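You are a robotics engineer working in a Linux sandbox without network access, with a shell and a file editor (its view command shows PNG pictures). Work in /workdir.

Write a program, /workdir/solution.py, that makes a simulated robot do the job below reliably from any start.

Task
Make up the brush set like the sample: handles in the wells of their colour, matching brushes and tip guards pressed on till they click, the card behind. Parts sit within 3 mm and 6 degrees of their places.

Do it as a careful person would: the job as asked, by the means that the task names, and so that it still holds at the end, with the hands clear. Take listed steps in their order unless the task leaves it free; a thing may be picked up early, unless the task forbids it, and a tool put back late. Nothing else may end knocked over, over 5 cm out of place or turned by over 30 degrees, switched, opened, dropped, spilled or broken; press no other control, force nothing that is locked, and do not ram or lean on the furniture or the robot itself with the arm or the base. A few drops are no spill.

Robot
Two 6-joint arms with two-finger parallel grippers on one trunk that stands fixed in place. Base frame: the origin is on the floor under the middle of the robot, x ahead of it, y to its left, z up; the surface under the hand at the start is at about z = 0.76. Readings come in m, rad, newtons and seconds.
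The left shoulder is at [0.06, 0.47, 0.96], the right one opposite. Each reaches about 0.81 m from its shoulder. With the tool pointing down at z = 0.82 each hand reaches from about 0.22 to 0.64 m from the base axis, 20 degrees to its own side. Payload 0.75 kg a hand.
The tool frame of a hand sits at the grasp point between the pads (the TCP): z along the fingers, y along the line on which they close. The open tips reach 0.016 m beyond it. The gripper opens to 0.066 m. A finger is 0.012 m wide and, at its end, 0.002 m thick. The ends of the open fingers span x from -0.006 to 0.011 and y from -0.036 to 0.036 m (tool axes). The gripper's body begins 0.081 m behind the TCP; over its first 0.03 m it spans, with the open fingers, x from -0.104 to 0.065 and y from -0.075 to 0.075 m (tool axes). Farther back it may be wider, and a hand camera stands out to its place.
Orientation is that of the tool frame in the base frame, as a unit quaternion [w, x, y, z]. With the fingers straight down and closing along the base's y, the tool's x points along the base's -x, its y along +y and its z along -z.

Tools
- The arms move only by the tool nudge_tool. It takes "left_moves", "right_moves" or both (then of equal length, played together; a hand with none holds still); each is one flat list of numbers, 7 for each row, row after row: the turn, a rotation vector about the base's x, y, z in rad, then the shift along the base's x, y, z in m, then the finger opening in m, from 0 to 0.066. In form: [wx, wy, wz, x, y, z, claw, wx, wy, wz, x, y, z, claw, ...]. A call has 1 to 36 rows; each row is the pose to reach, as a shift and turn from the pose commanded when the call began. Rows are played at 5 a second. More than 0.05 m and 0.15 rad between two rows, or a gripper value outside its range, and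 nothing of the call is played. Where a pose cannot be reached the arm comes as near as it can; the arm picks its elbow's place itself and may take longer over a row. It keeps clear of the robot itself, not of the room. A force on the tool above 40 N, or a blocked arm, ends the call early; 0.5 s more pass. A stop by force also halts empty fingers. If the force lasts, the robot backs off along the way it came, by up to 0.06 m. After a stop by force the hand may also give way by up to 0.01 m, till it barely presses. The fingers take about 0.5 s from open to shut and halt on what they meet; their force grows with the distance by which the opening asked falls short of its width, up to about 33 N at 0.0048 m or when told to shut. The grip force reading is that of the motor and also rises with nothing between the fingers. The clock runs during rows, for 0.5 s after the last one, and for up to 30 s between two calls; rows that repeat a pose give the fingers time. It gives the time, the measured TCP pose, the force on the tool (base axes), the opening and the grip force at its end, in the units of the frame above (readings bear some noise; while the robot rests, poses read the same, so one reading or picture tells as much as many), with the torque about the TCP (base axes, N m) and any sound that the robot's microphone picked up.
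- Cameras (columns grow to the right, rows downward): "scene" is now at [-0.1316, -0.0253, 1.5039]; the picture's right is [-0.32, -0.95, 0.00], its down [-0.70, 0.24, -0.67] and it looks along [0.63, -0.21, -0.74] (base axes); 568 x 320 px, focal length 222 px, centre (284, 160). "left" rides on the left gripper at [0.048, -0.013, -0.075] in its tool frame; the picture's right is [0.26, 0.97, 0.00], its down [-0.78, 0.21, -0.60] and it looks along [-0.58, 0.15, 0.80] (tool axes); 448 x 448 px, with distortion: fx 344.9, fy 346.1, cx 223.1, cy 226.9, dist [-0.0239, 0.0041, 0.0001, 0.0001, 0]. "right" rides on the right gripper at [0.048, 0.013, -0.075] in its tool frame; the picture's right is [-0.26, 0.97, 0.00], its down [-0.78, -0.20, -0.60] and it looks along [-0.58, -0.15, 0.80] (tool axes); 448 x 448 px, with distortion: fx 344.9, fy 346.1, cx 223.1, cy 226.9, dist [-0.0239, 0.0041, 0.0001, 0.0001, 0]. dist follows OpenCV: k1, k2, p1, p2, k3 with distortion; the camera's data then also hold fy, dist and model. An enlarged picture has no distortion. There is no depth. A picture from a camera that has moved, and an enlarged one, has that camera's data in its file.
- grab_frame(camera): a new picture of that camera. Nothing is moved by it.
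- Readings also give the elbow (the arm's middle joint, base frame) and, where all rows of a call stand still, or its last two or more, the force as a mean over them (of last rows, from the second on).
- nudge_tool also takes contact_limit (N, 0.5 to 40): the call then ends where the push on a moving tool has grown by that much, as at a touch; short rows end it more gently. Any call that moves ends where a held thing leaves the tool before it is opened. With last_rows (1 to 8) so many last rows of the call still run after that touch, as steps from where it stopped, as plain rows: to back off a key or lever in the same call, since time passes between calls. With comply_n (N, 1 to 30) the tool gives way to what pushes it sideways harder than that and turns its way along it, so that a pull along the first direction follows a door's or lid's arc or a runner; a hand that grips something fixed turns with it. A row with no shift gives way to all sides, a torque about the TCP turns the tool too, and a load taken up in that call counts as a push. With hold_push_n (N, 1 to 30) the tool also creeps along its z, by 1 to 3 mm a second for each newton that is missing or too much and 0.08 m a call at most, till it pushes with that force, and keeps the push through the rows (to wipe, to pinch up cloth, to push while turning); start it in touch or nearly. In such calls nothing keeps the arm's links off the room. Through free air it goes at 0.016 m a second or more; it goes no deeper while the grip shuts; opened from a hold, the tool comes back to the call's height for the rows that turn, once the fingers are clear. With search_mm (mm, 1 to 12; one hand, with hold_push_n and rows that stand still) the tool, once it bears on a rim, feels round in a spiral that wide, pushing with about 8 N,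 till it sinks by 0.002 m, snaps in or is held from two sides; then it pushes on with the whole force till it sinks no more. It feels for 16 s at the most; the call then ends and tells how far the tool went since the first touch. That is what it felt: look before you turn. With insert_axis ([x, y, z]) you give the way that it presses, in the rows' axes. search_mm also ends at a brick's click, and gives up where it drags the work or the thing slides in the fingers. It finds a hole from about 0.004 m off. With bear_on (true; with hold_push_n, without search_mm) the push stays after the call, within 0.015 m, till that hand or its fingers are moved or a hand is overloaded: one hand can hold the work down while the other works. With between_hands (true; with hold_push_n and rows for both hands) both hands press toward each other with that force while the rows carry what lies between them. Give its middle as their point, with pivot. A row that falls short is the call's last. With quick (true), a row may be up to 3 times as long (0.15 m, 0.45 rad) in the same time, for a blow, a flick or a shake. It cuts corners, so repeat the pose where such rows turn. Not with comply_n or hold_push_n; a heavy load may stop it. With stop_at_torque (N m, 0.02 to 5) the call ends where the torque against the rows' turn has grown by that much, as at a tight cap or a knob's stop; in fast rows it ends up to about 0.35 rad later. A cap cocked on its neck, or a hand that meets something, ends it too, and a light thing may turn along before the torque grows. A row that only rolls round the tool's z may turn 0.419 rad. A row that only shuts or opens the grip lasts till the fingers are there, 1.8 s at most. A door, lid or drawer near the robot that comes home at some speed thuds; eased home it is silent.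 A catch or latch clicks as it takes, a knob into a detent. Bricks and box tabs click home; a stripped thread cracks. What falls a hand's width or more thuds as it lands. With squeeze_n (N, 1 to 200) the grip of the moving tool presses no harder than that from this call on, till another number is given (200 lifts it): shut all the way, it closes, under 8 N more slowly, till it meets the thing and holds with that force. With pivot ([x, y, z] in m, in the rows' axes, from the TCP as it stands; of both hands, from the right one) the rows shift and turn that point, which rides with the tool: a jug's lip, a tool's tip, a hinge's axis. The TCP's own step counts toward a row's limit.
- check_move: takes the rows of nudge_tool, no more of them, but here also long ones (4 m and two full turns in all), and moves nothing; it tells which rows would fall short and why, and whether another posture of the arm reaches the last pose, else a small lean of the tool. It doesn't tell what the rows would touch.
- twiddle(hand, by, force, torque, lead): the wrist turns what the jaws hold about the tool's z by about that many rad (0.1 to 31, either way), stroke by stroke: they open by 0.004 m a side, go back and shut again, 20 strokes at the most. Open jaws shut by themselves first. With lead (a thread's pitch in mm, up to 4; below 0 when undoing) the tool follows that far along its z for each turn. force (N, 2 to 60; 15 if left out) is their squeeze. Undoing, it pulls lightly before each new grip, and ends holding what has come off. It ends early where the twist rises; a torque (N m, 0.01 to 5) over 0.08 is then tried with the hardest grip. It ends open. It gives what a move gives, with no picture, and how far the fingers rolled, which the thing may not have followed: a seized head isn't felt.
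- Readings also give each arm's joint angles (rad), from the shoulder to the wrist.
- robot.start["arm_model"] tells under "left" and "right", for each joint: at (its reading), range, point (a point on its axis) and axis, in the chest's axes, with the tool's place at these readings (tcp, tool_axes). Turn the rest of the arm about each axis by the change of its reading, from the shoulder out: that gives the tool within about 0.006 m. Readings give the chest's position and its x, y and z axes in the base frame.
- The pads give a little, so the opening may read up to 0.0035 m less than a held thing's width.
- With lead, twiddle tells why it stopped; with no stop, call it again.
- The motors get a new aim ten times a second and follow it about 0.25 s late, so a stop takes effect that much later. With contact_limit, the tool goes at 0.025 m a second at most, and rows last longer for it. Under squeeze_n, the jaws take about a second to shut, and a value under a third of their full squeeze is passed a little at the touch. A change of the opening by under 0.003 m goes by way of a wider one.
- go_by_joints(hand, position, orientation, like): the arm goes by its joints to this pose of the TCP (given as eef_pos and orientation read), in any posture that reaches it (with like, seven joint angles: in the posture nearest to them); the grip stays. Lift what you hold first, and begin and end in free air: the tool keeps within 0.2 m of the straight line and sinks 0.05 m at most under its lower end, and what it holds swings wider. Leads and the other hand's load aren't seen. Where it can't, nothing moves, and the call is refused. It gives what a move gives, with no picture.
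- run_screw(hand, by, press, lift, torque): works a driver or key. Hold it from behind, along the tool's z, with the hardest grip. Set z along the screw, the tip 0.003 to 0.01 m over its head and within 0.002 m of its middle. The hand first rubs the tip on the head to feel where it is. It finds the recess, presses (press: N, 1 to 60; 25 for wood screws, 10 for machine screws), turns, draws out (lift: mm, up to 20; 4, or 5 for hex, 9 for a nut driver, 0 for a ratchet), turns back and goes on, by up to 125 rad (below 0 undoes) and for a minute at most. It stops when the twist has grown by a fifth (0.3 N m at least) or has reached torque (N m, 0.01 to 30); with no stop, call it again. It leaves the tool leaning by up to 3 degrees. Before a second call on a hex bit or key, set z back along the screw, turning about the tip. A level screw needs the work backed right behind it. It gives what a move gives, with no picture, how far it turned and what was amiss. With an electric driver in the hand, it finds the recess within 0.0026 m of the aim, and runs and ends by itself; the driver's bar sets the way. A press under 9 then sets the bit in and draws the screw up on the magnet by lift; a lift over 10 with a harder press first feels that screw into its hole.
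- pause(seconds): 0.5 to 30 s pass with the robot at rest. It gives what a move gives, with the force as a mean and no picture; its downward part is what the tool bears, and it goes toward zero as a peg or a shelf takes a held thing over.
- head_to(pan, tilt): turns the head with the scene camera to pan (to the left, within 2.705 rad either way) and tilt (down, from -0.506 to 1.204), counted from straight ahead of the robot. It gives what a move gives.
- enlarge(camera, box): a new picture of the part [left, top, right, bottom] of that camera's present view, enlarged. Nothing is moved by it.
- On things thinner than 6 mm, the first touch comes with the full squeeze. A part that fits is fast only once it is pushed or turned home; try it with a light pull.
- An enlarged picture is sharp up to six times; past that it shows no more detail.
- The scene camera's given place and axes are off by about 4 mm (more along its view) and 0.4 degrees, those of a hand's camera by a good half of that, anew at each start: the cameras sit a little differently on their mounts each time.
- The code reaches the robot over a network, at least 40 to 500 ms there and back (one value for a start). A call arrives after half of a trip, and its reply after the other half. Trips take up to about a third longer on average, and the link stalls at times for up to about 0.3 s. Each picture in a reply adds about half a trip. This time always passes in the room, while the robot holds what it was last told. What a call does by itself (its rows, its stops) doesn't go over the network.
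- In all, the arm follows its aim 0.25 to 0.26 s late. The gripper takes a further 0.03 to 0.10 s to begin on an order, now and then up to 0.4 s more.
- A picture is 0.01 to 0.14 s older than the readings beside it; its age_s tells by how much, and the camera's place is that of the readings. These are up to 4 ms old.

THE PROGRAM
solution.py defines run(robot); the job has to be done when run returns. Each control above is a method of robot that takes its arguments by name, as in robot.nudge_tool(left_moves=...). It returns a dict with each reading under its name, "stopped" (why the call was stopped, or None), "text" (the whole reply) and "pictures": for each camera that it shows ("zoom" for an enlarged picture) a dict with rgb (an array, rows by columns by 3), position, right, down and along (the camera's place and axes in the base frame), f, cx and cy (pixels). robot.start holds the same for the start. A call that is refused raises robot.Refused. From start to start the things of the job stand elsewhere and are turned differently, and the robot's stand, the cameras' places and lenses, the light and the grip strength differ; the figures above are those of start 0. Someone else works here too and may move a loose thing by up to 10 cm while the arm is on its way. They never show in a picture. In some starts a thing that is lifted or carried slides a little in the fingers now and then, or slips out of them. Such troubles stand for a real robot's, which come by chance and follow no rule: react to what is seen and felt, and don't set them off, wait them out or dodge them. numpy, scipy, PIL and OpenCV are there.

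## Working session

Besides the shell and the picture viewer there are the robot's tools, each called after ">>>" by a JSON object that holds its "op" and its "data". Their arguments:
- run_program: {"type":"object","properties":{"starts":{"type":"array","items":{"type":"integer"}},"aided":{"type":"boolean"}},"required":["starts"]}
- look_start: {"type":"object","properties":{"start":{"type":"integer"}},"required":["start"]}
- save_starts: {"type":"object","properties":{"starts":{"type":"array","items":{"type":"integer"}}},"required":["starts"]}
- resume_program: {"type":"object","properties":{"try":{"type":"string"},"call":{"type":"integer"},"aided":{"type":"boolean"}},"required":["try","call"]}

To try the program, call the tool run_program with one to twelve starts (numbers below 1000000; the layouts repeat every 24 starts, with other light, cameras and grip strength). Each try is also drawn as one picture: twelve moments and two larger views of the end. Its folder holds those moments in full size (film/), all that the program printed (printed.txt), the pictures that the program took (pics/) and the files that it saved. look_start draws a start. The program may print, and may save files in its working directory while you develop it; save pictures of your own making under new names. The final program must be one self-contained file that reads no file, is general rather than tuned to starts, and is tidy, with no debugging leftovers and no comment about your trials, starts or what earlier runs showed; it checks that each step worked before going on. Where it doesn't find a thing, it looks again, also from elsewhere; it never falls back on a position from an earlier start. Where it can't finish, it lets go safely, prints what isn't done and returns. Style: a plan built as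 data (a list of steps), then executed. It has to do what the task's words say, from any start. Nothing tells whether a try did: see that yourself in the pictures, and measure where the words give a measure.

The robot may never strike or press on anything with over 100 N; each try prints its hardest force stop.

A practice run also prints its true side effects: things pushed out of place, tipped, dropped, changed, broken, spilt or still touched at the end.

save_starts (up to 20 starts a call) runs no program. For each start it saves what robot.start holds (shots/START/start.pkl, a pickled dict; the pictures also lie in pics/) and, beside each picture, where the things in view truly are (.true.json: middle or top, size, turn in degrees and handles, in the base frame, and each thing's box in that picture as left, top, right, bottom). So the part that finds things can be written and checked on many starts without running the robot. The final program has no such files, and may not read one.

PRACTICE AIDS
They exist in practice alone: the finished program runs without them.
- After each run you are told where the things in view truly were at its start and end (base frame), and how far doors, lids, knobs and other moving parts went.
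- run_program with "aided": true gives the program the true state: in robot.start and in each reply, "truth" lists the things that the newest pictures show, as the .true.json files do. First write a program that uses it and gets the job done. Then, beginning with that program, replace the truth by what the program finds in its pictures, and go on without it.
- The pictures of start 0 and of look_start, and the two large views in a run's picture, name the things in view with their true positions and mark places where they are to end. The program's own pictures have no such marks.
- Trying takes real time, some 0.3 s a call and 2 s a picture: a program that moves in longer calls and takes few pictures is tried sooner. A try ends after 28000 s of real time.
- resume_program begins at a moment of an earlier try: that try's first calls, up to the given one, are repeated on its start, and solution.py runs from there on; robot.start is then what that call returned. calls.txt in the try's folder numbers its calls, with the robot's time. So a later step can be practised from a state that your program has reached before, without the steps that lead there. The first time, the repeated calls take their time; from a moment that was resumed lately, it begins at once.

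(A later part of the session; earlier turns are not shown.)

```bash
cd /workdir; cat src/k_card.py; cat dev/t50.py; cat dev/hooks.py dev/devjob.py dev/build.py dev/drops.py
```

```text
# ---------------------------------------------------------------- the card

# The card is taken near an end, clear of the brushes, and as low as can be, since it may slide in the
# fingers. Grips: the height on the card, the tilts of the fingers, and a cost.
CARD_GRIP_X = 0.074
CARD_GRIPS = ((0.07, (45, 55, 65, 78), 0), (0.086, (35, 45, 55, 65), 0.2),
              (0.094, (30, 35, 45, 55), 1), (0.102, (25, 30, 35, 45, 55), 3))
CARD_OPENING = 0.032

# Places of the card's lower corner under the hand: mm toward the slot's far end, behind the slot and
# above the ledge; then the degrees by which the far corner is raised.
CARD_WAITING, CARD_POISED = (0, 20, 22, 0), (5, 6, 10, 5)
CARD_ENTERING = ((5, 6, 2, 5),                           # just over the ledge
                 (5, -4.5, 1.5, 5),                      # against the step
                 (5, -3, -3.5, 5))                       # down it into the slot
CARD_SINKING = ((5, -1, -7, 5), (-3.5, 0, -7, 5),        # against the slot's near end
                (-2, 0, -14, 2.5), (-1.5, 0, -SLOT_DEPTH / MM, 0))
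CARD_AIMS = ((0, 0, 0), (-2, -2, 1.5), (0, 2, -1.5), (3, -4, 0), (0, 0, -3), (0, -2, 3))      # for further tries


def flat_in_grip(held):
    """A card's pose in the tool frame, set into the plane between the pads."""
    normal = np.array([0, np.sign(held[1, 1]), 0])
    grip = carry(inverse(held), (0, 0, 0)) * (1, 0, 1)
    axes = turn(turn_between(held[:3, 1], normal)) @ held[:3, :3]
    return frame(axes, -axes @ grip)


def swung(pose, pivot, angle):
    """A pose turned about the line on which the fingers close."""
    return pivot @ frame(about(1, angle)) @ inverse(pivot) @ pose


def find_band(pic, pose, pivot):
    """Of the poses that a held card may have swung and slid to, the one that has the band's colour there."""
    xs, zs = np.linspace(-0.082, 0.082, 24), np.linspace(Card.BAND + 3 * MM, Card.HIGH[2] - 3 * MM, 5)
    inside = [(x, 0, z) for x in xs for z in zs[[0, -1]]] + [(x, 0, z) for x in xs[[0, -1]] for z in zs]
    outside = [(x, 0, z) for x in xs for z in zs[[0, -1]] + (-7 * MM, 7 * MM)]
    outside += [(x, 0, z) for x in (-0.089, 0.089) for z in zs]
    slides = grid((-0.015, -0.045), (0.016, 0.01), 2.5 * MM, 0).reshape(-1, 3)[:, [0, 2, 1]]
    votes, signs = np.clip(vividness(pic.values, None) / 0.7, 0, 1) - 0.4, np.repeat([1, -1], len(inside))
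    rated = []
    for angle in np.arange(-30, 31, 2) * DEG:
        turned = swung(pose, pivot, angle)
        pixels = pic.project(carry(turned, slides[:, None] + (inside + outside)))
        match = (pic.at(votes, pixels) * pic.shows(pixels) * signs).sum(1)
        match -= 50 * np.linalg.norm(slides, axis=1) + 3 * abs(angle)
        rated.append((-match.max(), turned @ level(*slides[match.argmax()])))
    return min(rated, key=cost_of)[1]


class CardFitter(Fitter):

    def card_picture(self, camera, pose, margin, mend=np.eye(4)):
        """A picture of the card's place, with what hides it marked; mend corrects the camera's place."""
        pic, holder = self.picture(camera, self.card.surround(pose, margin), 6), self.holder()
        pic.pose = mend @ pic.pose
        pic = self.screened(pic, carry(pose, UP * 0.06), [self.card])
        return pic.behind(finger_bodies(holder.pose, 0.008) + hand_bodies(holder.pose)) if holder else pic

    def sight_card(self, pic, choices, spread, sides=True, least=0.4):
        """The card's pose as a picture shows it; each of the choices is a list of poses to begin from."""
        borders = self.card.borders(sides)
        pose, _, share = max((fit_edges(pic, snap_to_edges(pic, poses, spread, borders), spread, borders, 1.5 * MM)
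                              for poses in choices), key=lambda fit: fit[2])
        self.drawn(pic, pose, borders, f"card {share:.2f}")
        if share < least:
            raise Setback("the card is not where it should be")
        return pose

    def sight_standing_card(self, pic):
        ray = unit(carry(self.card.pose, UP * 0.07) - pic.pose[:3, 3])
        turns = [level(0, 0, 0, yaw * DEG) for yaw in (0, -2, 2, -4, 4, -6, -8)]
        choices = [shifted(self.card.pose, ray * depth * MM) @ turns for depth in (0, -7, 7, -14, 14)]
        return self.sight_card(pic, choices, np.diag((np.array([6, 6, 4, 0.7, 0.7, 2]) * UNITS) ** 2), least=0.7)

    def card_view(self, arm, poses, other_at):
        """A posture in which a hand's camera sees the card's edges in each of some poses."""
        middle, eye, rated = carry(poses[0], UP * 0.05), self.eye(arm.side), []
        corners = np.array([(-0.085, 0, 0.02), (-0.085, 0, 0.115), (0.085, 0, 0.115), (0.085, 0, 0.02)])
        edges = np.linspace(corners[:-1], corners[1:], 24).transpose(1, 0, 2)
        other = self.other(arm).forward(other_at)
        for cost, q in self.viewpoints(arm, middle, 0.3, range(-70, 71, 10), (15, 30, 45, 60), other_at):
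            tool = arm.forward(q)
            eye.pose = tool @ arm.mount
            view = self.screened(eye.behind(finger_bodies(tool, FULL_OPEN) + hand_bodies(other)), middle, [self.card])
            left, top, right = np.min([[view.shows(view.project(carry(pose, edge)), 10).mean() for edge in edges]
                                       for pose in poses], 0)
            facing = abs(unit(middle - eye.pose[:3, 3]) @ poses[0][:3, 1])
            rated.append((0.1 * cost - 2 * top - max(left, right) - 0.5 * min(left, right) - 4 * min(facing, 0.7), q))
        if not rated:
            raise Setback("the card cannot be looked at")
        return min(rated, key=cost_of)[1]

    def card_stances(self, arm, grasp):
        solids = self.solids(arm, [self.card], BOARD, PARK)
        return stances(arm, [self.seat(self.card) @ grasp], solids, 0.004, RISE, 0.02)

    def choose_card_grip(self):
        """The arm and the posture with which the card is the easiest to take and to bring to the slot."""
        plans = []
        for arm, end, (height, tilts, cost) in product(self.arms.values(), (1, -1), CARD_GRIPS):
            solids = self.solids(arm, [self.card], BOARD, PARK)
            for tilt in tilts:
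                axes = tool_axes(np.pi * (end > 0), tilt * DEG)
                grasp = frame(axes, (CARD_GRIP_X * end, 0, height) - axes @ (PAD_MIDDLE, 0, 0.007))
                for taking, _, q in stances(arm, [self.card.pose @ grasp], solids, CARD_OPENING, 0, 0.04):
                    plans += [(cost + taking + leaving + 0.2 * norm((q - there)[3:]), arm, q)
                              for leaving, _, there in self.card_stances(arm, grasp)]
        if not plans:
            raise Setback("no hand can bring the card to the slot")
        self.note("plan card", *min(plans, key=cost_of)[::2])
        return min(plans, key=cost_of)[1:]

    def take_card(self, arm, q):
        card = self.card
        grasp = inverse(card.pose) @ arm.forward(q)
        self.park(self.other(arm))
        self.travel(arm, self.card_view(arm, [card.pose], PARK), FULL_OPEN)
        card.pose = self.sight_standing_card(self.card_picture(arm.side, card.pose, 0.03))
        self.note("card", card.pose[:3, 3], "grasp", grasp[:3, 3] / MM, np.arccos(-grasp[2, 2]) / DEG)
        tool = card.pose @ grasp
        self.travel(arm, reach(arm, shifted(tool, UP * (card.HIGH[2] + 0.022 - grasp[2, 3])), q), CARD_OPENING)
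        arm.settle(shifted(tool, UP * 0.012), UP, 1.2 * MM, 3)
        arm.glide(tool, 0.2)
        self.state(arm, "at")
        self.shut_on(arm, card)
        arm.held = card, flat_in_grip(arm.held[1])
        self.lift(arm)
        self.back_off(arm, UP * 0.02)

    def sight_held_card(self, arm, mend, sides):
        """Measures with the other hand's camera how the card sits in the fingers, where it can swing and slide.

        Gives the heights of its lower corners over the slot's floor.
        """
        card, held = arm.held
        self.check_grip(arm, card)
        pivot, pose = arm.pose @ level(PAD_MIDDLE, 0, 0.01), arm.pose @ held
        pic = self.card_picture(self.other(arm).side, pose, 0.02, mend)
        if sides:
            pose = find_band(pic, pose, pivot)
            self.note("band", twist_to(inverse(self.stand) @ arm.pose @ held, inverse(self.stand) @ pose) / UNITS)
        poses = [swung(pose, pivot, angle * DEG) for angle in sorted(np.arange(-9, 10, 1.5), key=abs)]
        swing = np.r_[np.cross(pivot[:3, 1], (pose - pivot)[:3, 3]), pivot[:3, 1]] * 1.5 * DEG
        loose = np.kron(np.eye(2), pose[:3, :3]) * UNITS * ((2.5, 0.5, 2.5, 0.5, 1, 1) if sides else
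                                                            (0.3, 0.3, 2, 0.3, 0.3, 0.3))
        seen = self.sight_card(pic, [poses], loose @ loose.T + np.outer(swing, swing), sides)
        self.note("card seen", twist_to(inverse(self.stand) @ poses[0], inverse(self.stand) @ seen) / UNITS,
                  "off seat", twist_to(np.eye(4), inverse(self.seat(card)) @ seen) / UNITS)
        arm.held = card, flat_in_grip(inverse(arm.pose) @ seen)
        return self.corner_heights(seen)

    def corner_heights(self, pose):
        return carry(inverse(self.seat(self.card)) @ pose, [(-0.085, 0, 0), (0.085, 0, 0)])[:, 2]

    def sight_set(self, arm):
        """Measures the stand anew with a hand's camera, if that sees enough of it."""
        with suppress(Setback):
            self.move_stand(self.fit_set(self.picture(arm.side), self.stand))

    def slot_card(self, arm):
        """Feels the card's near corner into the slot and to its end, then swings the rest down."""
        card, watcher = self.card, self.other(arm)
        end = np.sign(inverse(arm.held[1])[0, 3])
        corner = np.array([end * 0.085, 0, 0])

        def card_at(place, aim=(0, 0, 0)):
            toward, behind, above = np.add(place[:3], aim) * MM
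            raised = frame(about(1, end * place[3] * DEG), corner + (-end * toward, behind, above))
            return self.mouth(card) @ raised @ level(*-corner)

        def move(places, aim=(0, 0, 0)):
            for place in places:
                arm.glide(card_at(place, aim) @ inverse(arm.held[1]), 0.1)
                self.state(arm, f"card {place} {(carry(inverse(self.mouth(card)) @ arm.pose @ arm.held[1], corner) - corner).round(4) / MM}")

        def corner_within(behind, depth):
            _, y, z = carry(inverse(self.mouth(card)) @ self.pose_of(card), corner)
            return y < behind and z < -depth

        self.check_grip(arm, card)
        found = self.card_stances(arm, inverse(arm.held[1]))
        if not found:
            raise Setback("the card cannot be brought to the slot as it is held")
        near = min(found, key=lambda stance: stance[0] + 0.2 * norm(stance[2] - arm.target))[2]
        waiting = reach(arm, card_at(CARD_WAITING) @ inverse(arm.held[1]), near)
        post = self.card_view(watcher, [card_at(CARD_WAITING), self.seat(card)], waiting)
        self.travel(watcher, post, FULL_OPEN, 0.025)
        watched = self.fit_set(self.picture(watcher.side), self.stand)
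        if self.way_to(arm, waiting, arm.opening, 0.012) is None:
            self.park(watcher)
        self.travel(arm, waiting, margin=0.012)
        if norm(watcher.target - post) > 0.01:
            self.travel(watcher, post, FULL_OPEN, 0.025)
        self.sight_set(arm)
        mend = self.stand @ inverse(watched)          # makes the watcher's view agree with the holder's
        for aim in CARD_AIMS:
            self.sight_held_card(arm, mend, True)
            move([CARD_WAITING, CARD_POISED], aim)
            arm.settle(card_at(CARD_POISED, aim) @ inverse(arm.held[1]), UP, MM, 4)
            move(CARD_ENTERING, aim)
            if corner_within(5 * MM, -2 * MM):
                move(CARD_SINKING[:1], aim)
            if corner_within(5 * MM, 3.5 * MM):
                move(CARD_SINKING[1:], np.multiply(aim, (1, 0.5, 0)))
                if self.sight_held_card(arm, mend, False).max() < SLOT_DEPTH - 8 * MM:
                    break
            self.back_off(arm, UP * (0.012 + max(0, (self.mouth(card) - self.pose_of(card))[2, 3] + 0.008)))
            move([CARD_WAITING])
            self.sight_set(arm)
        else:
            raise Setback("the card does not go into the slot")
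        move(CARD_SINKING[-1:], (1, 0, 0))
        self.let_go(arm, 0.009, RISE)
        card.pose, card.sunk = self.seat(card), HIDDEN_WHEN_FITTED["card"]
        self.check_card(watcher, mend)

    def check_card(self, arm, mend):
        """Looks whether the card is down in the slot at both ends."""
        seat = self.seat(self.card)
        poses = [seat @ level(0, 0, abs(lean) * 0.085) @ frame(about(1, lean))
                 for lean in np.array([0, 2, -2, 5, -5]) * DEG]
        pic = self.card_picture(arm.side, seat, 0.02, mend)
        seen = self.sight_card(pic, [poses], upright_spread(MM, 3 * MM, DEG), False)
        self.note("card corners", self.corner_heights(seen) / MM)
        self.card.fitted = bool(np.abs(self.corner_heights(seen)).max() < 5 * MM)

    def fit_card(self):
        """Does the next thing toward having the card in the slot."""
        card = self.at_work = self.card
        if self.holder():
            return self.slot_card(self.holder())
        if card.pose is None:
            return self.search([card])
        if self.near_seat(card, card.pose, 0.01):
            left = self.arms["left"]
            self.park(self.other(left))
            self.travel(left, self.card_view(left, [card.pose], PARK), FULL_OPEN, 0.025)
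            self.check_card(left, np.eye(4))
        if not card.fitted:
            self.take_card(*self.choose_card_grip())
from devjob import *
def tips2(mount, pic, depths=range(-12,13,2), show=False):
    paths = []
    for side in (1, -1):
        corners = ((FINGERTIP + (0, FULL_OPEN / 2, 0)) * (1, side, 1))[::side]
        paths += [np.linspace(a + 0.08 * (b - a), b - 0.08 * (b - a), 12)
                  for a, b in zip(corners, corners[1:]) if norm(b - a) > 5 * MM]
    outline = [(None, np.vstack([path[:-1] for path in paths]), np.vstack([path[1:] for path in paths]))]
    pic, spread = copy.copy(pic), spread_of(2.5 * MM, 0.05 * DEG)
    pic.pose, pic.covered = mount, np.zeros_like(pic.covered)
    ray=unit(BETWEEN_TIPS-mount[:3,3])
    fits=[]
    for d in depths:
        pose = snap_to_edges(pic, [level(*ray*d*MM)], spread, lambda *_: outline)
        fits.append(fit_edges(pic, pose, spread, lambda *_: outline, 1.5 * MM))
    pose,_,share=max(fits,key=lambda f:f[2])
    return carry(inverse(pic.pose) @ pose, BETWEEN_TIPS)/MM, share
if __name__=='__main__':
  for d in sorted(glob.glob('/workdir/runs/02[1235]_*')):
    L=open(d+'/log.txt').read(); cks=sorted(glob.glob(d+'/ck_*.pkl'))
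    if not cks or ' view ' not in L: continue
    j=loadck(cks[0])
    for side in('right','left'):
        old=re.search(r'tips %s(.*)'%side,L)[1]; O=np.array([eval(x) for x in old.split()])
        if len(O)==4 and np.ptp(O,axis=0).max()<.5: continue
        out=[]; t=time.time()
        for n in re.findall(r'#(\d+) view '+side,L):
            pic,_,_=loadraw(glob.glob(f'{d}/raw/*_{n}.pkl')[0]); p,s=tips2(j.arms[side].given_mount,pic); out.append('%s %.2f'%(fmt(p),s))
        print(d[-13:],side,*out,'| was',fmt(np.median(O,0)),'%.1fs'%(time.time()-t),flush=True)
import os,sys,types,pickle,glob,re,traceback,time
NAMES={'thin nylon brush':('brush','red'),'slim nylon brush':('brush','yellow'),'medium nylon brush':('brush','green'),'thick nylon brush':('brush','blue')}
for c in COLOURS: NAMES[c+' handle']=('handle',c); NAMES[c+' tip guard']=('guard',c)
def fmt(x):
    if isinstance(x,np.ndarray): return '['+','.join(('%.4f' if x.size==3 and .7<x[2]<1.2 and abs(x[:2]).max()<.8 and x[0]>.15 else '%.1f')%v for v in x.ravel())+']'
    if isinstance(x,(float,np.floating)): return '%.4g'%x
    return str(x)
BaseJob=Job
class Job(BaseJob):
    def __init__(s,robot):
        f=robot.start['time_s']>1 and find_checkpoint(robot)
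        if f:
            register(); d,start,clicks=pickle.load(open(f,'rb')); s.__dict__.update(d)
            s.link=Link(robot); s.link.start=start; s.link.clicks=clicks
            for a in s.arms.values(): a.link=s.link
        else: BaseJob.__init__(s,robot); s.calls=0
        s.logf=open('log.txt','w'); s.n=0; os.makedirs('fits',exist_ok=True); os.makedirs('raw',exist_ok=True)
        inner=s.link.call; globals()['JOB']=s
        def call(name,**a):
            s.calls+=1; r=inner(name,**a)
            extra=[l for l in r['text'].split('\n') if not l.startswith(('left_','right_','chest','head pan','time_s','left joints','right joints','truth'))]
            if name not in('enlarge','grab_frame','head_to') and (r.get('stopped') or any(extra)): s.note('  >',name,r.get('stopped'),' | '.join(extra)[:300])
            return r
        s.link.call=call; s.link.trace=s.note
    def note(s,*w): sys.modules['builtins'].print('%6.1f #%d'%(s.link.reply['time_s'],s.calls),*[fmt(x) for x in w],file=s.logf,flush=True)
    def drawn(s,pic,pose,borders,label):
        s.n+=1; k=2
        im=cv2.resize(pic.rgb,None,fx=k,fy=k,interpolation=cv2.INTER_CUBIC)
        for c in cv2.findContours(pic.covered,cv2.RETR_EXTERNAL,cv2.CHAIN_APPROX_SIMPLE)[0]: cv2.polylines(im,[c*k],True,(255,0,255),1)
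        if borders:
          for _,a,b in borders(pic,pose):
            for p in np.clip((pic.project(carry(pose,a))+.5)*k-.5,-9999,9999): cv2.circle(im,(int(p[0]*16),int(p[1]*16)),16,(255,255,255),-1,cv2.LINE_AA,4)
        cv2.putText(im,f'{s.n} #{s.calls} {label}',(5,40),0,.8,(0,255,255),2)
        cv2.imwrite(f'fits/{s.n:03d}_{s.calls}.jpg',im[...,::-1])
        d=dict(pic.__dict__); d.pop('values'); d['masks']={}; d['rgb']=cv2.imencode('.png',d['rgb'])[1]; d['covered']=cv2.imencode('.png',d['covered'])[1]
        pickle.dump((d,pose,label),open(f'raw/{s.n:03d}_{s.calls}.pkl','wb'))
    def state(s,a,tag):
        x=''
        if a.held and s.near_seat(a.held[0],a.pose@a.held[1],.05): x='off '+fmt(((a.pose@a.held[1])[:3,3]-s.mouth(a.held[0])[:3,3])/MM+0.0001)
        s.note(' ',tag,'e',twist_to(a.forward(a.target),a.pose)[:3]/MM,'w%.1f'%(a.width/MM),'F',np.array(a.reading('contact_force')),x)
    def checkpoint(s):
        register(); link=s.link; keep={k:s.__dict__.pop(k) for k in('logf','link')}
        for a in s.arms.values(): a.link=None
        pickle.dump((s.__dict__,link.start,link.clicks),open(f'ck_{s.calls}.pkl','wb'))
        s.__dict__.update(keep)
        for a in s.arms.values(): a.link=link
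        s.note('CHECKPOINT')
    def survey(s): s.checkpoint(); s.note('SURVEY'); BaseJob.survey(s)
    def choose(s,parts): s.checkpoint(); return BaseJob.choose(s,parts)
    def slot_card(s,arm): s.checkpoint(); return BaseJob.slot_card(s,arm)
def register():
    m=sys.modules[Arm.__module__]=types.ModuleType(Arm.__module__); m.__dict__.update(globals())
def print(*w):
    tb=sys.exc_info()[2]
    JOB.note('TROUBLE',*w,'@',tb and '>'.join(f.name for f in traceback.extract_tb(tb)[1:]))
    sys.modules['builtins'].print(*[str(x)[:70] for x in w])
def find_checkpoint(robot):
    for f in sorted(glob.glob('/workdir/runs/*/ck_*.pkl'),reverse=True):
        n=int(re.findall(r'ck_(\d+)',f)[0])
        try: T=[float(l.split()[0]) for l in open(os.path.dirname(f)+'/log.txt') if f'#{n} CHECKPOINT' in l]
        except OSError: continue
        if T and abs(T[0]-robot.start['time_s'])<2 and os.path.dirname(f).split('_start')[1]==os.getcwd().split('_start')[1] and f>'/workdir/runs/017':
            register(); d=pickle.load(open(f,'rb'))[0]
            if all(abs(a.target-a.offsets-np.array(robot.start[a.side+'_joint angles'])[JOINTS]).max()<.05 for a in d['arms'].values()): return f
    raise RuntimeError('no checkpoint')
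from core import *
exec(open('/workdir/dev/hooks.py').read().replace('def print(','def print_('))
def loadraw(f):
    d,pose,label=pickle.load(open(f,'rb')); pic=Picture.__new__(Picture); pic.__dict__.update(d)
    pic.rgb=cv2.imdecode(d['rgb'],-1); pic.covered=cv2.imdecode(d['covered'],-1); pic.values=pic.rgb.astype(np.float32); return pic,pose,label
class A(Arm):
    joints=property(lambda s:s.target); pose=property(lambda s:s.forward(s.target)); width=property(lambda s:2*s.held[0].radius-MM if s.held else .066)
def offline(n,upto=()):
    j=BaseJob(Fake(n)); T=truth(n); j.calibrated=True
    for a in j.arms.values(): a.target=PARK; a.__class__=A
    for k,t in T.items():
        if k in NAMES:
            p=j.parts[NAMES[k]]; p.pose=level(*t['centre'][:2],BOARD); p.sunk={'handle':.013,'brush':.015,'guard':0}[p.kind]
    t=T['empty brush stand']; j.stand=level(*t['centre'][:2],STAND_TOP,t['yaw']*DEG)@level(0,-.011,0)
    t=T['header card']; j.card.pose=level(*t['centre'][:2],BOARD,t['yaw']*DEG); j.note_fixtures()
    for kind in upto:
        for c in COLOURS: p=j.parts[kind,c]; p.pose=j.seat(p); p.fitted=True; p.sunk=HIDDEN_WHEN_FITTED[kind]
    return j
def loadck(f,start=None):
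    m=sys.modules['<run_path>']=types.ModuleType('<run_path>'); m.__dict__.update(globals())
    d,st,_=pickle.load(open(f,'rb')); j=BaseJob.__new__(BaseJob); j.__dict__.update(d); j.link=Link(types.SimpleNamespace(start=st))
    for a in j.arms.values(): a.link=j.link; a.__class__=A
    j.note=lambda *w:print(*map(fmt,w)); return j
import ast,glob,sys
HOOKS={'note','state','drawn','trace'}
src='\n'.join(open(f).read().strip('\n')+'\n\n' for f in sorted(glob.glob('/workdir/src/[a-y]_*.py'))).rstrip('\n')+'\n'
if 'dev' in sys.argv:
    src+='\n'+open('/workdir/dev/hooks.py').read()+''.join(open(f).read() for f in sys.argv[2:])
else:
    lines=src.split('\n'); drop=set()
    for n in ast.walk(ast.parse(src)):
        if isinstance(n,ast.Expr) and isinstance(n.value,ast.Call) and getattr(n.value.func,'attr','') in HOOKS: drop|=set(range(n.lineno-1,n.end_lineno))
        if isinstance(n,ast.FunctionDef) and n.name in HOOKS: drop|=set(range(n.lineno-1,n.end_lineno+1))
    drop|={i for i,l in enumerate(lines) if l.endswith('# dev')}
    src='\n'.join(l for i,l in enumerate(lines) if i not in drop)
compile(src,'solution.py','exec'); open('/workdir/solution.py','w').write(src); print(src.count('\n'),'lines')
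LoggingJob=Job
class Job(LoggingJob):
    def travel(s,arm,goal,opening=None,margin=0.018):
        if not hasattr(s,'to_drop'):
            s.dice=np.random.default_rng(int(os.getcwd().split('_start')[1]))
            s.to_drop=[(k,COLOURS[s.dice.integers(4)]) for k in OUTLINES]
        key=arm.held and (arm.held[0].kind,arm.held[0].colour)
        if key in s.to_drop and arm.synced:
            s.to_drop.remove(key); way=np.vstack([arm.target]+s.way_to(arm,goal,arm.opening,margin))
            way=np.vstack([np.linspace(a,b,int(np.abs(b-a).max()/.02)+1,endpoint=False) for a,b in zip(way,way[1:])])
            arm.follow(way[1:max(3,int(len(way)*s.dice.uniform(.1,.95)))],0.7)
            s.note('DROP',key,s.pose_of(arm.held[0])[:3,3]); arm.grip(arm.width+.008); arm.grip(0); arm.lose_aim()
            raise Stopped('dropped on purpose')
        return LoggingJob.travel(s,arm,goal,opening,margin)
```

```bash
cd /workdir; cp dev/solution_024.py solution.py; grep -n "blue brush\|TROUBLE" runs/025_start113/log.txt | cut -c1-200 | head -70
```

```text
6:   5.5 #8 found blue brush [0.3930,-0.4585,0.7741] False 0 0.7918
33:  48.0 #31 found blue brush [0.3898,-0.4619,0.7741] False 0 0.7855
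171: 301.8 #181 found blue brush [0.3894,-0.4621,0.7741] False 0 0.8127
253: 456.1 #259 found blue brush [0.3924,-0.4624,0.7741] False 0 0.9456
254: 461.0 #261 sight blue brush [0.3917,-0.4626,0.7734] [0.4,-0.2,-0.6,-1.2,-0.6,-0.2] 0.8462
256: 461.0 #261 plan blue brush right 8.726 [0.0,0.2,2.3,-0.4,0.4,1.8] 0.009 False
257: 471.8 #263 sight blue brush [0.3921,-0.4625,0.7725] [0.4,0.1,-0.9,-0.1,1.7,-0.9] 0.8776
259: 475.0 #266 sight blue brush [0.3918,-0.4627,0.7726] [-0.3,-0.2,0.1,-0.1,0.3,-0.3] 0.8102
263: 479.5 #270 held blue brush [-0.5,1.0,-0.1,-0.0,-0.1,0.6] 0.0126 0.7471
264: 493.0 #273 held blue brush [-0.3,-0.4,-0.0,0.0,-0.3,-0.0] 0.0126 0.9273
266: 494.5 #275 held blue brush [0.5,-0.2,-0.1,-0.0,0.2,-0.1] 0.0126 0.9107
279: 511.8 #288 held blue brush [-0.6,0.5,-0.3,-0.0,0.7,-0.2] 0.0126 0.7528
290: 531.2 #302 held blue brush [0.0,-0.2,-0.0,0.0,-0.4,-0.2] 0.0126 0.7556
301: 549.8 #318 held blue brush [0.2,-0.1,-0.3,0.0,0.8,-0.1] 0.0126 0.7416
315: 580.8 #342 held blue brush [0.2,0.0,-0.2,0.0,0.4,0.1] 0.0126 0.7333
328: 604.9 #363 held blue brush [-0.1,-0.0,-0.2,0.0,0.5,-0.0] 0.0126 0.7303
334: 615.8 #373 held blue brush [-0.1,0.5,-0.0,-0.0,-0.2,-0.1] 0.0126 0.7753
340: 631.7 #389 held blue brush [-0.3,-0.3,-0.1,0.0,0.1,0.0] 0.0126 0.7356
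354: 655.4 #412 held blue brush [0.8,-0.1,0.3,-0.0,-1.8,-0.3] 0.0126 0.8556
355: 655.4 #412 TROUBLE the blue brush does not go in @ fit_next>deliver>insert
372: 675.2 #425 held blue brush [-1.3,0.1,-0.3,0.0,0.3,0.1] 0.0126 0.6207
373: 690.4 #428 held blue brush [1.6,-0.4,-0.0,0.0,0.4,0.3] 0.0126 0.9245
375: 692.2 #430 held blue brush [0.7,-0.0,-0.0,-0.0,0.1,0.2] 0.0126 0.9107
386: 706.1 #441 held blue brush [-1.0,0.1,-0.1,0.0,-0.1,-0.3] 0.0126 0.8652
396: 724.3 #454 held blue brush [0.5,-0.3,-0.1,0.0,-0.1,-0.1] 0.0126 0.8478
407: 746.4 #470 held blue brush [-0.7,0.2,-0.2,-0.0,0.1,0.0] 0.0126 0.8523
418: 766.5 #486 held blue brush [0.7,0.2,-0.0,-0.0,-0.2,0.0] 0.0126 0.8276
425: 786.9 #502 held blue brush [-0.2,0.1,-0.1,-0.0,0.2,0.0] 0.0126 0.8276
436: 806.0 #518 held blue brush [-0.0,-0.0,-0.1,-0.0,0.1,-0.1] 0.0126 0.8333
447: 825.3 #534 held blue brush [-0.3,-0.2,-0.1,0.0,0.4,0.2] 0.0126 0.8068
460: 847.3 #552 held blue brush [0.3,0.4,0.0,-0.0,-0.2,-0.0] 0.0126 0.7955
461: 847.3 #552 TROUBLE the blue brush does not go in @ fit_next>deliver>insert
478: 866.2 #565 held blue brush [-1.5,0.3,-0.2,0.0,0.1,0.0] 0.0126 0.6092
479: 881.1 #568 held blue brush [1.9,-0.5,-0.1,0.0,0.6,0.1] 0.0126 0.8519
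481: 882.8 #570 held blue brush [-0.4,0.1,-0.0,0.0,0.2,0.1] 0.0126 0.8679
494: 900.4 #583 held blue brush [-0.1,0.0,0.2,-0.0,-1.1,-0.3] 0.0126 0.8333
504: 919.9 #596 held blue brush [0.4,-0.0,-0.1,0.0,0.3,0.0] 0.0126 0.7701
514: 941.2 #613 held blue brush [-0.4,0.4,-0.1,-0.0,0.0,-0.0] 0.0126 0.8506
528: 973.2 #638 held blue brush [0.0,-0.2,0.0,-0.0,-0.3,-0.1] 0.0126 0.8202
540: 992.5 #655 held blue brush [0.2,0.1,-0.1,-0.0,0.5,0.0] 0.0126 0.8068
553:1017.5 #678 held blue brush [0.2,-0.4,0.0,-0.0,-0.1,0.1] 0.0126 0.8046
561:1032.4 #694 held blue brush [0.2,-0.1,-0.0,-0.0,-0.0,-0.0] 0.0126 0.7865
570:1048.7 #711 held blue brush [-0.1,0.3,-0.1,-0.0,0.2,-0.1] 0.0126 0.7586
571:1048.7 #711 TROUBLE the blue brush does not go in @ fit_next>deliver>insert
585:1084.2 #730 found blue brush [0.3897,-0.4645,0.7741] False 0 0.8256
593:1093.0 #732 found blue brush [0.3894,-0.4647,0.7741] False 0 0.9042
594:1098.0 #734 sight blue brush [0.3908,-0.4642,0.7764] [0.9,0.1,0.1,0.7,-0.5,-0.2] 0.7845
596:1098.0 #734 plan blue brush right 13.11 [-0.3,0.3,2.2,0.6,0.7,0.6] 0.0055 False
597:1105.3 #736 sight blue brush [0.3905,-0.4637,0.7750] [-0.3,0.5,-1.4,-0.0,-5.2,-1.6] 0.9024
599:1108.8 #739 sight blue brush [0.3905,-0.4634,0.7744] [0.1,0.3,-0.5,-1.0,1.3,-0.1] 0.947
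603:1113.3 #743 held blue brush [0.2,2.1,0.4,-0.4,-0.2,0.7] 0.0126 0.906
604:1126.5 #746 held blue brush [-0.9,-1.2,0.6,0.3,-1.5,-0.5] 0.0126 0.8784
606:1128.4 #748 held blue brush [0.4,0.3,0.1,-0.1,-0.3,0.1] 0.0126 0.8784
615:1140.9 #758 sight blue brush [0.4630,-0.2135,0.8335] [0.6,-0.6,0.9,0.2,0.3,0.0] 0.9663
616:1140.9 #758 fitted blue brush [-0.5,-0.4,0.3,0.2,0.5,140.1]
628:1147.2 #764 shows blue brush 1
742:1381.1 #900 shows blue brush 1
781:1460.1 #937 shows blue brush 1
```

```bash
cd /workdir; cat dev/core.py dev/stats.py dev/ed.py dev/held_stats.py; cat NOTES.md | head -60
```

```text
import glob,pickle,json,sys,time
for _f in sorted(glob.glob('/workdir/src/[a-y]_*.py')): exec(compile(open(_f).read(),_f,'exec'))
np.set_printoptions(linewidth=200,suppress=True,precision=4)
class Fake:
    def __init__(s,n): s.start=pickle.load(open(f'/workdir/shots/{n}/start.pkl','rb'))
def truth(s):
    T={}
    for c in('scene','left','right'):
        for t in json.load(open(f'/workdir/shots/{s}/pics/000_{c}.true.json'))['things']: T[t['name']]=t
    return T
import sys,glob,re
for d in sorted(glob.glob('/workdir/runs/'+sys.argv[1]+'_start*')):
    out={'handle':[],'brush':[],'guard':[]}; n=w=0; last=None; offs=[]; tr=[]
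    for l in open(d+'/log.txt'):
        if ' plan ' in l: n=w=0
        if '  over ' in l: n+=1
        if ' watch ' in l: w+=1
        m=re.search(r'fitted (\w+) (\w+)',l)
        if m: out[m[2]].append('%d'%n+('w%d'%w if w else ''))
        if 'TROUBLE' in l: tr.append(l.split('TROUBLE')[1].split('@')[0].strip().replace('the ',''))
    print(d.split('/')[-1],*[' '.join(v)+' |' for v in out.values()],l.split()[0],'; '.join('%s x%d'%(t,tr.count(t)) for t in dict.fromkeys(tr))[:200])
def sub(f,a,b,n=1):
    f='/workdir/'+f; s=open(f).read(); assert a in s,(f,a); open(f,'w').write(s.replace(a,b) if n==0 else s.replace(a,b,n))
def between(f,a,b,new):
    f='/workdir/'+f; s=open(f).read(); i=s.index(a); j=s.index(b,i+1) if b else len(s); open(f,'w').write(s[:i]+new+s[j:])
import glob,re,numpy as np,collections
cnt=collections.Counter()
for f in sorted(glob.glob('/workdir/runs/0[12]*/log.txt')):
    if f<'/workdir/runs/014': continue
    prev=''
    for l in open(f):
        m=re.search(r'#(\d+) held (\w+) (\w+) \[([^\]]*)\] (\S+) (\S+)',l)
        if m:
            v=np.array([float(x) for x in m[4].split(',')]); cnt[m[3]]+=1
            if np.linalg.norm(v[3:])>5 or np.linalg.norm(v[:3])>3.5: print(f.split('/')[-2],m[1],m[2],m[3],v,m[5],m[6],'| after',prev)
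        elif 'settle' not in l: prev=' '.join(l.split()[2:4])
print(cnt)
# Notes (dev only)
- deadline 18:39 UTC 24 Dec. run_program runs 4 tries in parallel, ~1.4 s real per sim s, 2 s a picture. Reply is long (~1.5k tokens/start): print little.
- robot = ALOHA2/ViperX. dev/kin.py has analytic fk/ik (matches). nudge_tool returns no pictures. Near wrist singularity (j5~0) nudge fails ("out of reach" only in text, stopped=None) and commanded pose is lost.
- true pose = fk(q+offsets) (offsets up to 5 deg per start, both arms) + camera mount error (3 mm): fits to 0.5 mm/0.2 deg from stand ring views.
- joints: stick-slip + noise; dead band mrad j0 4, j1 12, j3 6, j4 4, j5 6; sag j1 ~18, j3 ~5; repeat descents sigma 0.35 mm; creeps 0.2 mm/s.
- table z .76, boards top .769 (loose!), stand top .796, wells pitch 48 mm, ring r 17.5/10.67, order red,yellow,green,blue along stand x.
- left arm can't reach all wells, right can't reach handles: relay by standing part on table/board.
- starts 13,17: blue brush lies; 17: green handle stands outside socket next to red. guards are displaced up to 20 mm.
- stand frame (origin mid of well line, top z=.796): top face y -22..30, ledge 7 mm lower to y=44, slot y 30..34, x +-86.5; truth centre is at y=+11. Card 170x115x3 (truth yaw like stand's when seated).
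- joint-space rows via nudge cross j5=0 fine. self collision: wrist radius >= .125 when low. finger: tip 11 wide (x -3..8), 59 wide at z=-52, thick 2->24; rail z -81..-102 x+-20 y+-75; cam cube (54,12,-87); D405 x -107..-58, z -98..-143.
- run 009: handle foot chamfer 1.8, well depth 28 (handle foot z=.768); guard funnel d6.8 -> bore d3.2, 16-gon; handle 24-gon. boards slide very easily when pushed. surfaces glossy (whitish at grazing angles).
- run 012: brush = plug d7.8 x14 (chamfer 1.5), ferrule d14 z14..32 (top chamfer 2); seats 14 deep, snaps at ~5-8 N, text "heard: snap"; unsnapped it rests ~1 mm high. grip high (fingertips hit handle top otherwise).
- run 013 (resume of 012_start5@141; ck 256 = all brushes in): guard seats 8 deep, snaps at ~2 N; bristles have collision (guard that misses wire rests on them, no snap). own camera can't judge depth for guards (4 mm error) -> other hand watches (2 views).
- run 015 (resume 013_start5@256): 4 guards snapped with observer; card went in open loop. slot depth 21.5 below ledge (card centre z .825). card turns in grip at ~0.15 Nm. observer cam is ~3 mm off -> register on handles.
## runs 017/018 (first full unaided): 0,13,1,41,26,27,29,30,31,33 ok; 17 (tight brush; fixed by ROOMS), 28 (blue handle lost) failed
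```

```bash
cd /workdir; sed -n 253,356p runs/025_start113/log.txt | grep -v settle | cut -c1-170; echo ......; sed -n 571,617p runs/025_start113/log.txt | grep -v settle | cut -c1-170
```

```text
 456.1 #259 found blue brush [0.3924,-0.4624,0.7741] False 0 0.9456
 461.0 #261 sight blue brush [0.3917,-0.4626,0.7734] [0.4,-0.2,-0.6,-1.2,-0.6,-0.2] 0.8462
 461.0 #261 CHECKPOINT
 461.0 #261 plan blue brush right 8.726 [0.0,0.2,2.3,-0.4,0.4,1.8] 0.009 False
 471.8 #263 sight blue brush [0.3921,-0.4625,0.7725] [0.4,0.1,-0.9,-0.1,1.7,-0.9] 0.8776
 475.0 #266 sight blue brush [0.3918,-0.4627,0.7726] [-0.3,-0.2,0.1,-0.1,0.3,-0.3] 0.8102
 476.5 #267   at e [2.0,2.2,1.7] w23.6 F [-2.8,1.2,4.6] 
 477.9 #268   shut e [0.9,1.1,-0.7] w12.6 F [-4.9,-0.1,1.7] 
 479.5 #269   up e [-0.9,-1.8,-0.4] w12.6 F [0.0,0.4,-5.9] 
 479.5 #270 held blue brush [-0.5,1.0,-0.1,-0.0,-0.1,0.6] 0.0126 0.7471
 493.0 #273 held blue brush [-0.3,-0.4,-0.0,0.0,-0.3,-0.0] 0.0126 0.9273
 493.0 #273 sight blue handle [0.4640,-0.2134,0.7669] [0.6,0.4,-1.2,-0.0,-0.0,0.0] 0.8667
 494.5 #275 held blue brush [0.5,-0.2,-0.1,-0.0,0.2,-0.1] 0.0126 0.9107
 494.5 #275 sight blue handle [0.4641,-0.2134,0.7668] [0.2,0.1,-0.0,0.0,-0.0,0.0] 0.7925
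 502.1 #279   over e [-0.3,0.5,0.1] w12.6 F [-2.8,-1.7,4.0] off [-0.4,0.5,4.1]
 503.5 #280   enter e [-0.3,-0.1,-0.8] w12.6 F [-2.6,-0.8,3.9] off [-0.5,-0.1,-6.4]
 504.7 #281   down e [0.3,0.6,2.9] w12.6 F [-3.2,-1.9,7.4] off [0.4,0.8,-11.0]
 505.7 #282   press 5 e [0.4,0.7,2.7] w12.6 F [-1.5,-0.7,10.0] off [0.5,0.9,-11.2]
 506.8 #283   press 9 e [0.3,0.8,2.6] w12.6 F [-3.0,-0.6,15.1] off [0.5,1.0,-11.3]
 507.8 #284   press 13 e [0.5,0.9,2.4] w12.6 F [-1.2,-0.8,16.7] off [0.6,1.0,-11.5]
 508.8 #285   press 17 e [0.1,0.9,2.2] w12.6 F [-0.7,-0.1,22.2] off [0.2,1.1,-11.7]
 511.8 #288 held blue brush [-0.6,0.5,-0.3,-0.0,0.7,-0.2] 0.0126 0.7528
 518.0 #291 watch [6.3,7.8] beside -1.555 surprise 0.3088 [0.1,0.2]
 520.3 #292   over e [-0.6,0.3,-0.0] w12.6 F [-2.0,-0.1,3.9] off [0.1,-0.1,4.0]
 521.7 #293   enter e [-0.5,-0.3,0.2] w12.6 F [-3.2,-0.6,4.1] off [0.2,-0.6,-5.3]
 522.7 #294   enter e [-0.3,-0.3,-0.8] w12.6 F [-2.2,-0.9,4.6] off [0.4,-0.7,-9.3]
 524.0 #295   down e [-0.3,0.7,3.6] w12.6 F [-3.0,-1.2,7.7] off [0.5,0.5,-10.3]
 525.0 #296   press 5 e [-0.4,1.1,3.3] w12.6 F [-4.5,-0.7,10.8] off [0.5,1.0,-10.5]
 526.0 #297   press 9 e [-0.5,1.3,3.2] w12.6 F [-4.1,-1.2,17.3] off [0.3,1.2,-10.7]
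 527.0 #298   press 13 e [-0.5,1.3,3.0] w12.6 F [-2.7,-2.5,19.1] off [0.3,1.2,-10.9]
 528.1 #299   press 17 e [-0.5,1.4,2.9] w12.6 F [-3.2,-1.7,24.4] off [0.3,1.3,-11.0]
 531.2 #302 held blue brush [0.0,-0.2,-0.0,0.0,-0.4,-0.2] 0.0126 0.7556
 533.1 #305 watch [6.3,7.8] beside -1.572 surprise 0.2817 [0.3,0.4]
 537.7 #308 watch [9.3,3.6] beside -1.627 surprise -0.03536 [0.3,0.4]
 539.9 #309   over e [-0.5,0.5,-0.3] w12.6 F [-2.9,-1.3,3.6] off [0.5,-0.7,3.6]
 541.4 #310   enter e [-0.2,-1.3,-0.3] w12.6 F [-3.1,-1.4,4.2] off [1.0,-2.5,-5.8]
 542.6 #311   down e [0.3,0.5,3.8] w12.6 F [-2.6,-0.7,7.6] off [1.6,-0.5,-10.1]
 543.6 #312   press 5 e [-0.5,1.7,3.5] w12.6 F [-3.3,-0.4,11.5] off [0.8,0.8,-10.4]
 544.7 #313   press 9 e [-0.8,2.0,3.2] w12.6 F [-3.9,-0.5,14.4] off [0.4,1.1,-10.7]
 545.7 #314   press 13 e [-1.0,1.9,3.1] w12.6 F [-3.3,-1.3,19.0] off [0.3,1.1,-10.8]
 546.7 #315   press 17 e [-0.8,2.0,3.0] w12.6 F [-2.6,-0.7,23.1] off [0.5,1.1,-10.9]
 549.8 #318 held blue brush [0.2,-0.1,-0.3,0.0,0.8,-0.1] 0.0126 0.7416
 556.0 #324 watch [6.2,7.8] beside -1.944 surprise 0.1926 [0.4,0.5]
 559.3 #327 watch [3.3,9.5] beside -2.192 surprise 0.1952 [0.2,0.8]
 565.7 #330 watch [8.6,5.1] beside -1.521 surprise -0.5013 [-0.4,1.0]
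 569.8 #332   over e [0.0,-0.5,0.4] w12.6 F [-2.5,-0.1,4.0] off [-1.3,1.4,4.4]
 571.2 #333   enter e [-0.2,-0.8,0.6] w12.6 F [-3.3,-1.1,4.7] off [-1.5,1.2,-4.9]
 572.3 #334   enter e [0.2,-0.6,-0.1] w12.6 F [-3.1,-0.9,3.8] off [-1.1,1.4,-8.6]
 573.6 #335   down e [1.1,-0.5,3.5] w12.6 F [-2.2,-1.9,6.9] off [-0.0,1.6,-10.4]
 574.6 #336   press 5 e [1.1,-0.6,3.3] w12.6 F [-3.4,-2.1,10.8] off [-0.0,1.5,-10.6]
 575.7 #337   press 9 e [1.2,-0.5,3.1] w12.6 F [-2.9,-1.1,15.9] off [0.1,1.6,-10.8]
 576.7 #338   press 13 e [1.3,-0.6,3.0] w12.6 F [-2.6,-0.2,19.9] off [0.2,1.5,-10.9]
 577.7 #339   press 17 e [0.9,-0.8,2.8] w12.6 F [-1.2,-1.9,21.5] off [-0.3,1.3,-11.1]
 580.8 #342 held blue brush [0.2,0.0,-0.2,0.0,0.4,0.1] 0.0126 0.7333
 586.0 #348 watch [7.6,6.5] beside -0.777 surprise -0.4707 [-0.7,0.7]
 589.9 #351 watch [3.3,9.4] beside 0.2105 surprise -0.04496 [-0.7,0.7]
 594.1 #353   over e [-0.5,-0.1,0.1] w12.6 F [-2.3,-1.7,4.0] off [-3.1,2.1,4.1]
 595.5 #354   enter e [1.2,-0.9,1.0] w12.6 F [-1.7,-0.7,3.1] off [-1.3,1.3,-4.5]
 596.5 #355   enter e [1.0,-1.6,0.6] w12.6 F [-2.8,-1.1,4.4] off [-1.7,0.5,-7.9]
 597.7 #356   down e [1.2,-1.2,3.2] w12.6 F [-1.4,-1.6,6.9] off [-1.2,1.0,-10.7]
 598.7 #357   press 5 e [1.7,-1.1,2.9] w12.6 F [-2.7,-2.4,10.4] off [-0.7,1.2,-10.9]
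 599.8 #358   press 9 e [1.6,-0.9,2.7] w12.6 F [-2.3,-2.3,15.1] off [-0.7,1.3,-11.1]
 600.8 #359   press 13 e [1.8,-1.0,2.6] w12.6 F [-2.9,-1.4,19.3] off [-0.6,1.3,-11.3]
 601.8 #360   press 17 e [1.6,-0.9,2.5] w12.6 F [-3.3,-2.5,23.1] off [-0.8,1.4,-11.3]
 604.9 #363 held blue brush [-0.1,-0.0,-0.2,0.0,0.5,-0.0] 0.0126 0.7303
 606.9 #366 watch [3.3,9.4] beside 0.3129 surprise 0.01081 [-0.7,0.7]
 610.8 #369 watch [7.6,6.5] beside -1.024 surprise 0.007954 [-0.7,0.7]
 613.2 #370   over e [0.3110,-0.2835,0.8052] w12.6 F [-2.3,-0.9,4.2] off [2.8,-1.6,4.9]
 614.6 #371   enter e [0.9,-0.2,5.2] w12.6 F [-3.2,-1.6,8.0] off [3.6,-1.4,-0.1]
 615.8 #373 held blue brush [-0.1,0.5,-0.0,-0.0,-0.2,-0.1] 0.0126 0.7753
 623.7 #382 watch [4.9,8.7] beside -1.406 surprise -0.3079 [-0.8,0.4]
 626.7 #385 watch [3.3,9.4] beside -2.327 surprise 0.3342 [-1.1,0.7]
 629.1 #386   over e [-0.3,-0.0,-0.3] w12.6 F [-2.3,-1.5,4.5] off [-5.0,2.3,3.7]
 630.5 #387   enter e [0.8,0.9,5.1] w12.6 F [-2.4,-2.1,8.6] off [-3.5,3.4,-0.2]
 631.7 #389 held blue brush [-0.3,-0.3,-0.1,0.0,0.1,0.0] 0.0126 0.7356
 633.7 #392 watch [3.3,9.4] beside -0.06307 surprise 0.08808 [-1.1,0.8]
 636.6 #395 watch [4.9,8.7] beside -0.6696 surprise -0.1743 [-1.4,0.9]
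 639.0 #398 watch [4.9,8.7] beside -0.8872 surprise 0.1104 [-1.3,0.8]
 641.8 #401 watch [3.3,9.4] beside -0.2497 surprise -0.1177 [-1.1,0.8]
 644.1 #402   over e [-0.2,-0.1,-0.3] w12.6 F [-2.0,-2.0,3.8] off [-2.2,1.1,3.7]
 645.6 #403   enter e [0.5,-0.4,0.2] w12.6 F [-2.0,-1.5,4.6] off [-1.6,0.7,-5.3]
 646.6 #404   enter e [-0.1,-0.5,0.1] w12.6 F [-2.7,-1.5,5.4] off [-2.2,0.6,-8.5]
 647.8 #405   down e [1.2,-0.2,3.8] w12.6 F [-2.2,-0.5,6.8] off [-0.7,1.1,-10.1]
 648.8 #406   press 5 e [0.8,-0.3,3.6] w12.6 F [-1.6,-0.5,8.9] off [-1.1,1.1,-10.3]
 649.9 #407   press 9 e [0.9,-0.3,3.3] w12.6 F [-1.6,-1.3,16.5] off [-1.0,1.1,-10.6]
 651.1 #408   press 13 e [1.1,-0.3,3.3] w12.6 F [-1.9,-1.0,19.0] off [-0.8,1.1,-10.6]
 652.1 #409   press 17 e [1.2,-0.4,3.2] w12.6 F [-0.9,-1.4,24.1] off [-0.7,1.0,-10.7]
 655.4 #412 held blue brush [0.8,-0.1,0.3,-0.0,-1.8,-0.3] 0.0126 0.8556
 655.4 #412 TROUBLE the blue brush does not go in @ fit_next>deliver>insert
 658.3 #414 CHECKPOINT
......
1048.7 #711 TROUBLE the blue brush does not go in @ fit_next>deliver>insert
1066.4 #717   back e [-0.8,1.4,-1.0] w12.6 F [0.9,0.6,3.2] 
1072.7 #722 CHECKPOINT
1072.7 #722 SURVEY
1084.2 #728 stand score 3.187
1084.2 #729 set [0.2,0.2,0.4,0.2,-0.0,0.2] 0.7863
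1084.2 #730 shows red handle 1
1084.2 #730 shows yellow handle 1
1084.2 #730 shows green handle 1
1084.2 #730 shows blue handle 1
1084.2 #730 shows red brush 1
1084.2 #730 shows yellow brush 1
1084.2 #730 shows green brush 1
1084.2 #730 found blue brush [0.3897,-0.4645,0.7741] False 0 0.8256
1084.2 #730 found blue guard [0.3732,0.1342,0.7690] True 0 0.6774
1084.2 #730 found yellow guard [0.3490,0.1683,0.7690] True 0 0.8055
1084.2 #730 found red guard [0.3812,0.0809,0.7690] True 0 0.8066
1084.2 #730 found green guard [0.3556,0.2408,0.7690] True 0 0.7446
1084.2 #730 spots [0.3240,0.0000,0.7690] [0.3800,0.0000,0.7690] [0.3240,-0.0360,0.7690] [0.4160,0.0000,0.7690] [0.3240,-0.0720,0.7690]
1084.2 #730 CHECKPOINT
1084.2 #730 plan None None 45 None None False
1093.0 #732 found blue brush [0.3894,-0.4647,0.7741] False 0 0.9042
1098.0 #734 sight blue brush [0.3908,-0.4642,0.7764] [0.9,0.1,0.1,0.7,-0.5,-0.2] 0.7845
1098.0 #734 CHECKPOINT
1098.0 #734 plan blue brush right 13.11 [-0.3,0.3,2.2,0.6,0.7,0.6] 0.0055 False
1105.3 #736 sight blue brush [0.3905,-0.4637,0.7750] [-0.3,0.5,-1.4,-0.0,-5.2,-1.6] 0.9024
1108.8 #739 sight blue brush [0.3905,-0.4634,0.7744] [0.1,0.3,-0.5,-1.0,1.3,-0.1] 0.947
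1110.3 #740   at e [1.8,-1.5,1.8] w19.8 F [-3.5,-0.5,7.6] 
1111.7 #741   shut e [1.9,-1.4,0.4] w12.6 F [-2.4,0.4,6.3] 
1113.3 #742   up e [-0.9,0.9,-0.4] w12.6 F [0.1,0.4,-6.3] 
1113.3 #743 held blue brush [0.2,2.1,0.4,-0.4,-0.2,0.7] 0.0126 0.906
1126.5 #746 held blue brush [-0.9,-1.2,0.6,0.3,-1.5,-0.5] 0.0126 0.8784
1126.5 #746 sight blue handle [0.4638,-0.2133,0.7675] [0.4,0.5,-0.6,-0.1,0.1,-0.0] 1
1128.4 #748 held blue brush [0.4,0.3,0.1,-0.1,-0.3,0.1] 0.0126 0.8784
1128.4 #748 sight blue handle [0.4637,-0.2133,0.7672] [-0.1,-0.0,-0.3,-0.1,-0.0,-0.0] 1
1132.3 #750   over e [-0.4,0.1,-0.9] w12.6 F [0.7,-0.3,2.5] off [-0.4,-0.2,3.0]
1133.7 #751   enter e [-0.3,0.0,-0.1] w12.6 F [0.7,0.5,3.1] off [-0.3,-0.2,-5.7]
1135.0 #752   down e [-1.1,0.3,0.4] w12.6 F [-2.5,0.0,4.6] off [-1.2,0.3,-13.6]
1136.0 #753   > nudge_tool None heard: snap
1136.0 #753   press 5 e [-1.7,0.2,-0.7] w12.6 F [0.1,-0.1,9.4] off [-1.7,0.1,-14.8]
1140.9 #758 sight blue brush [0.4630,-0.2135,0.8335] [0.6,-0.6,0.9,0.2,0.3,0.0] 0.9663
1140.9 #758 fitted blue brush [-0.5,-0.4,0.3,0.2,0.5,140.1]
1140.9 #758 CHECKPOINT
```

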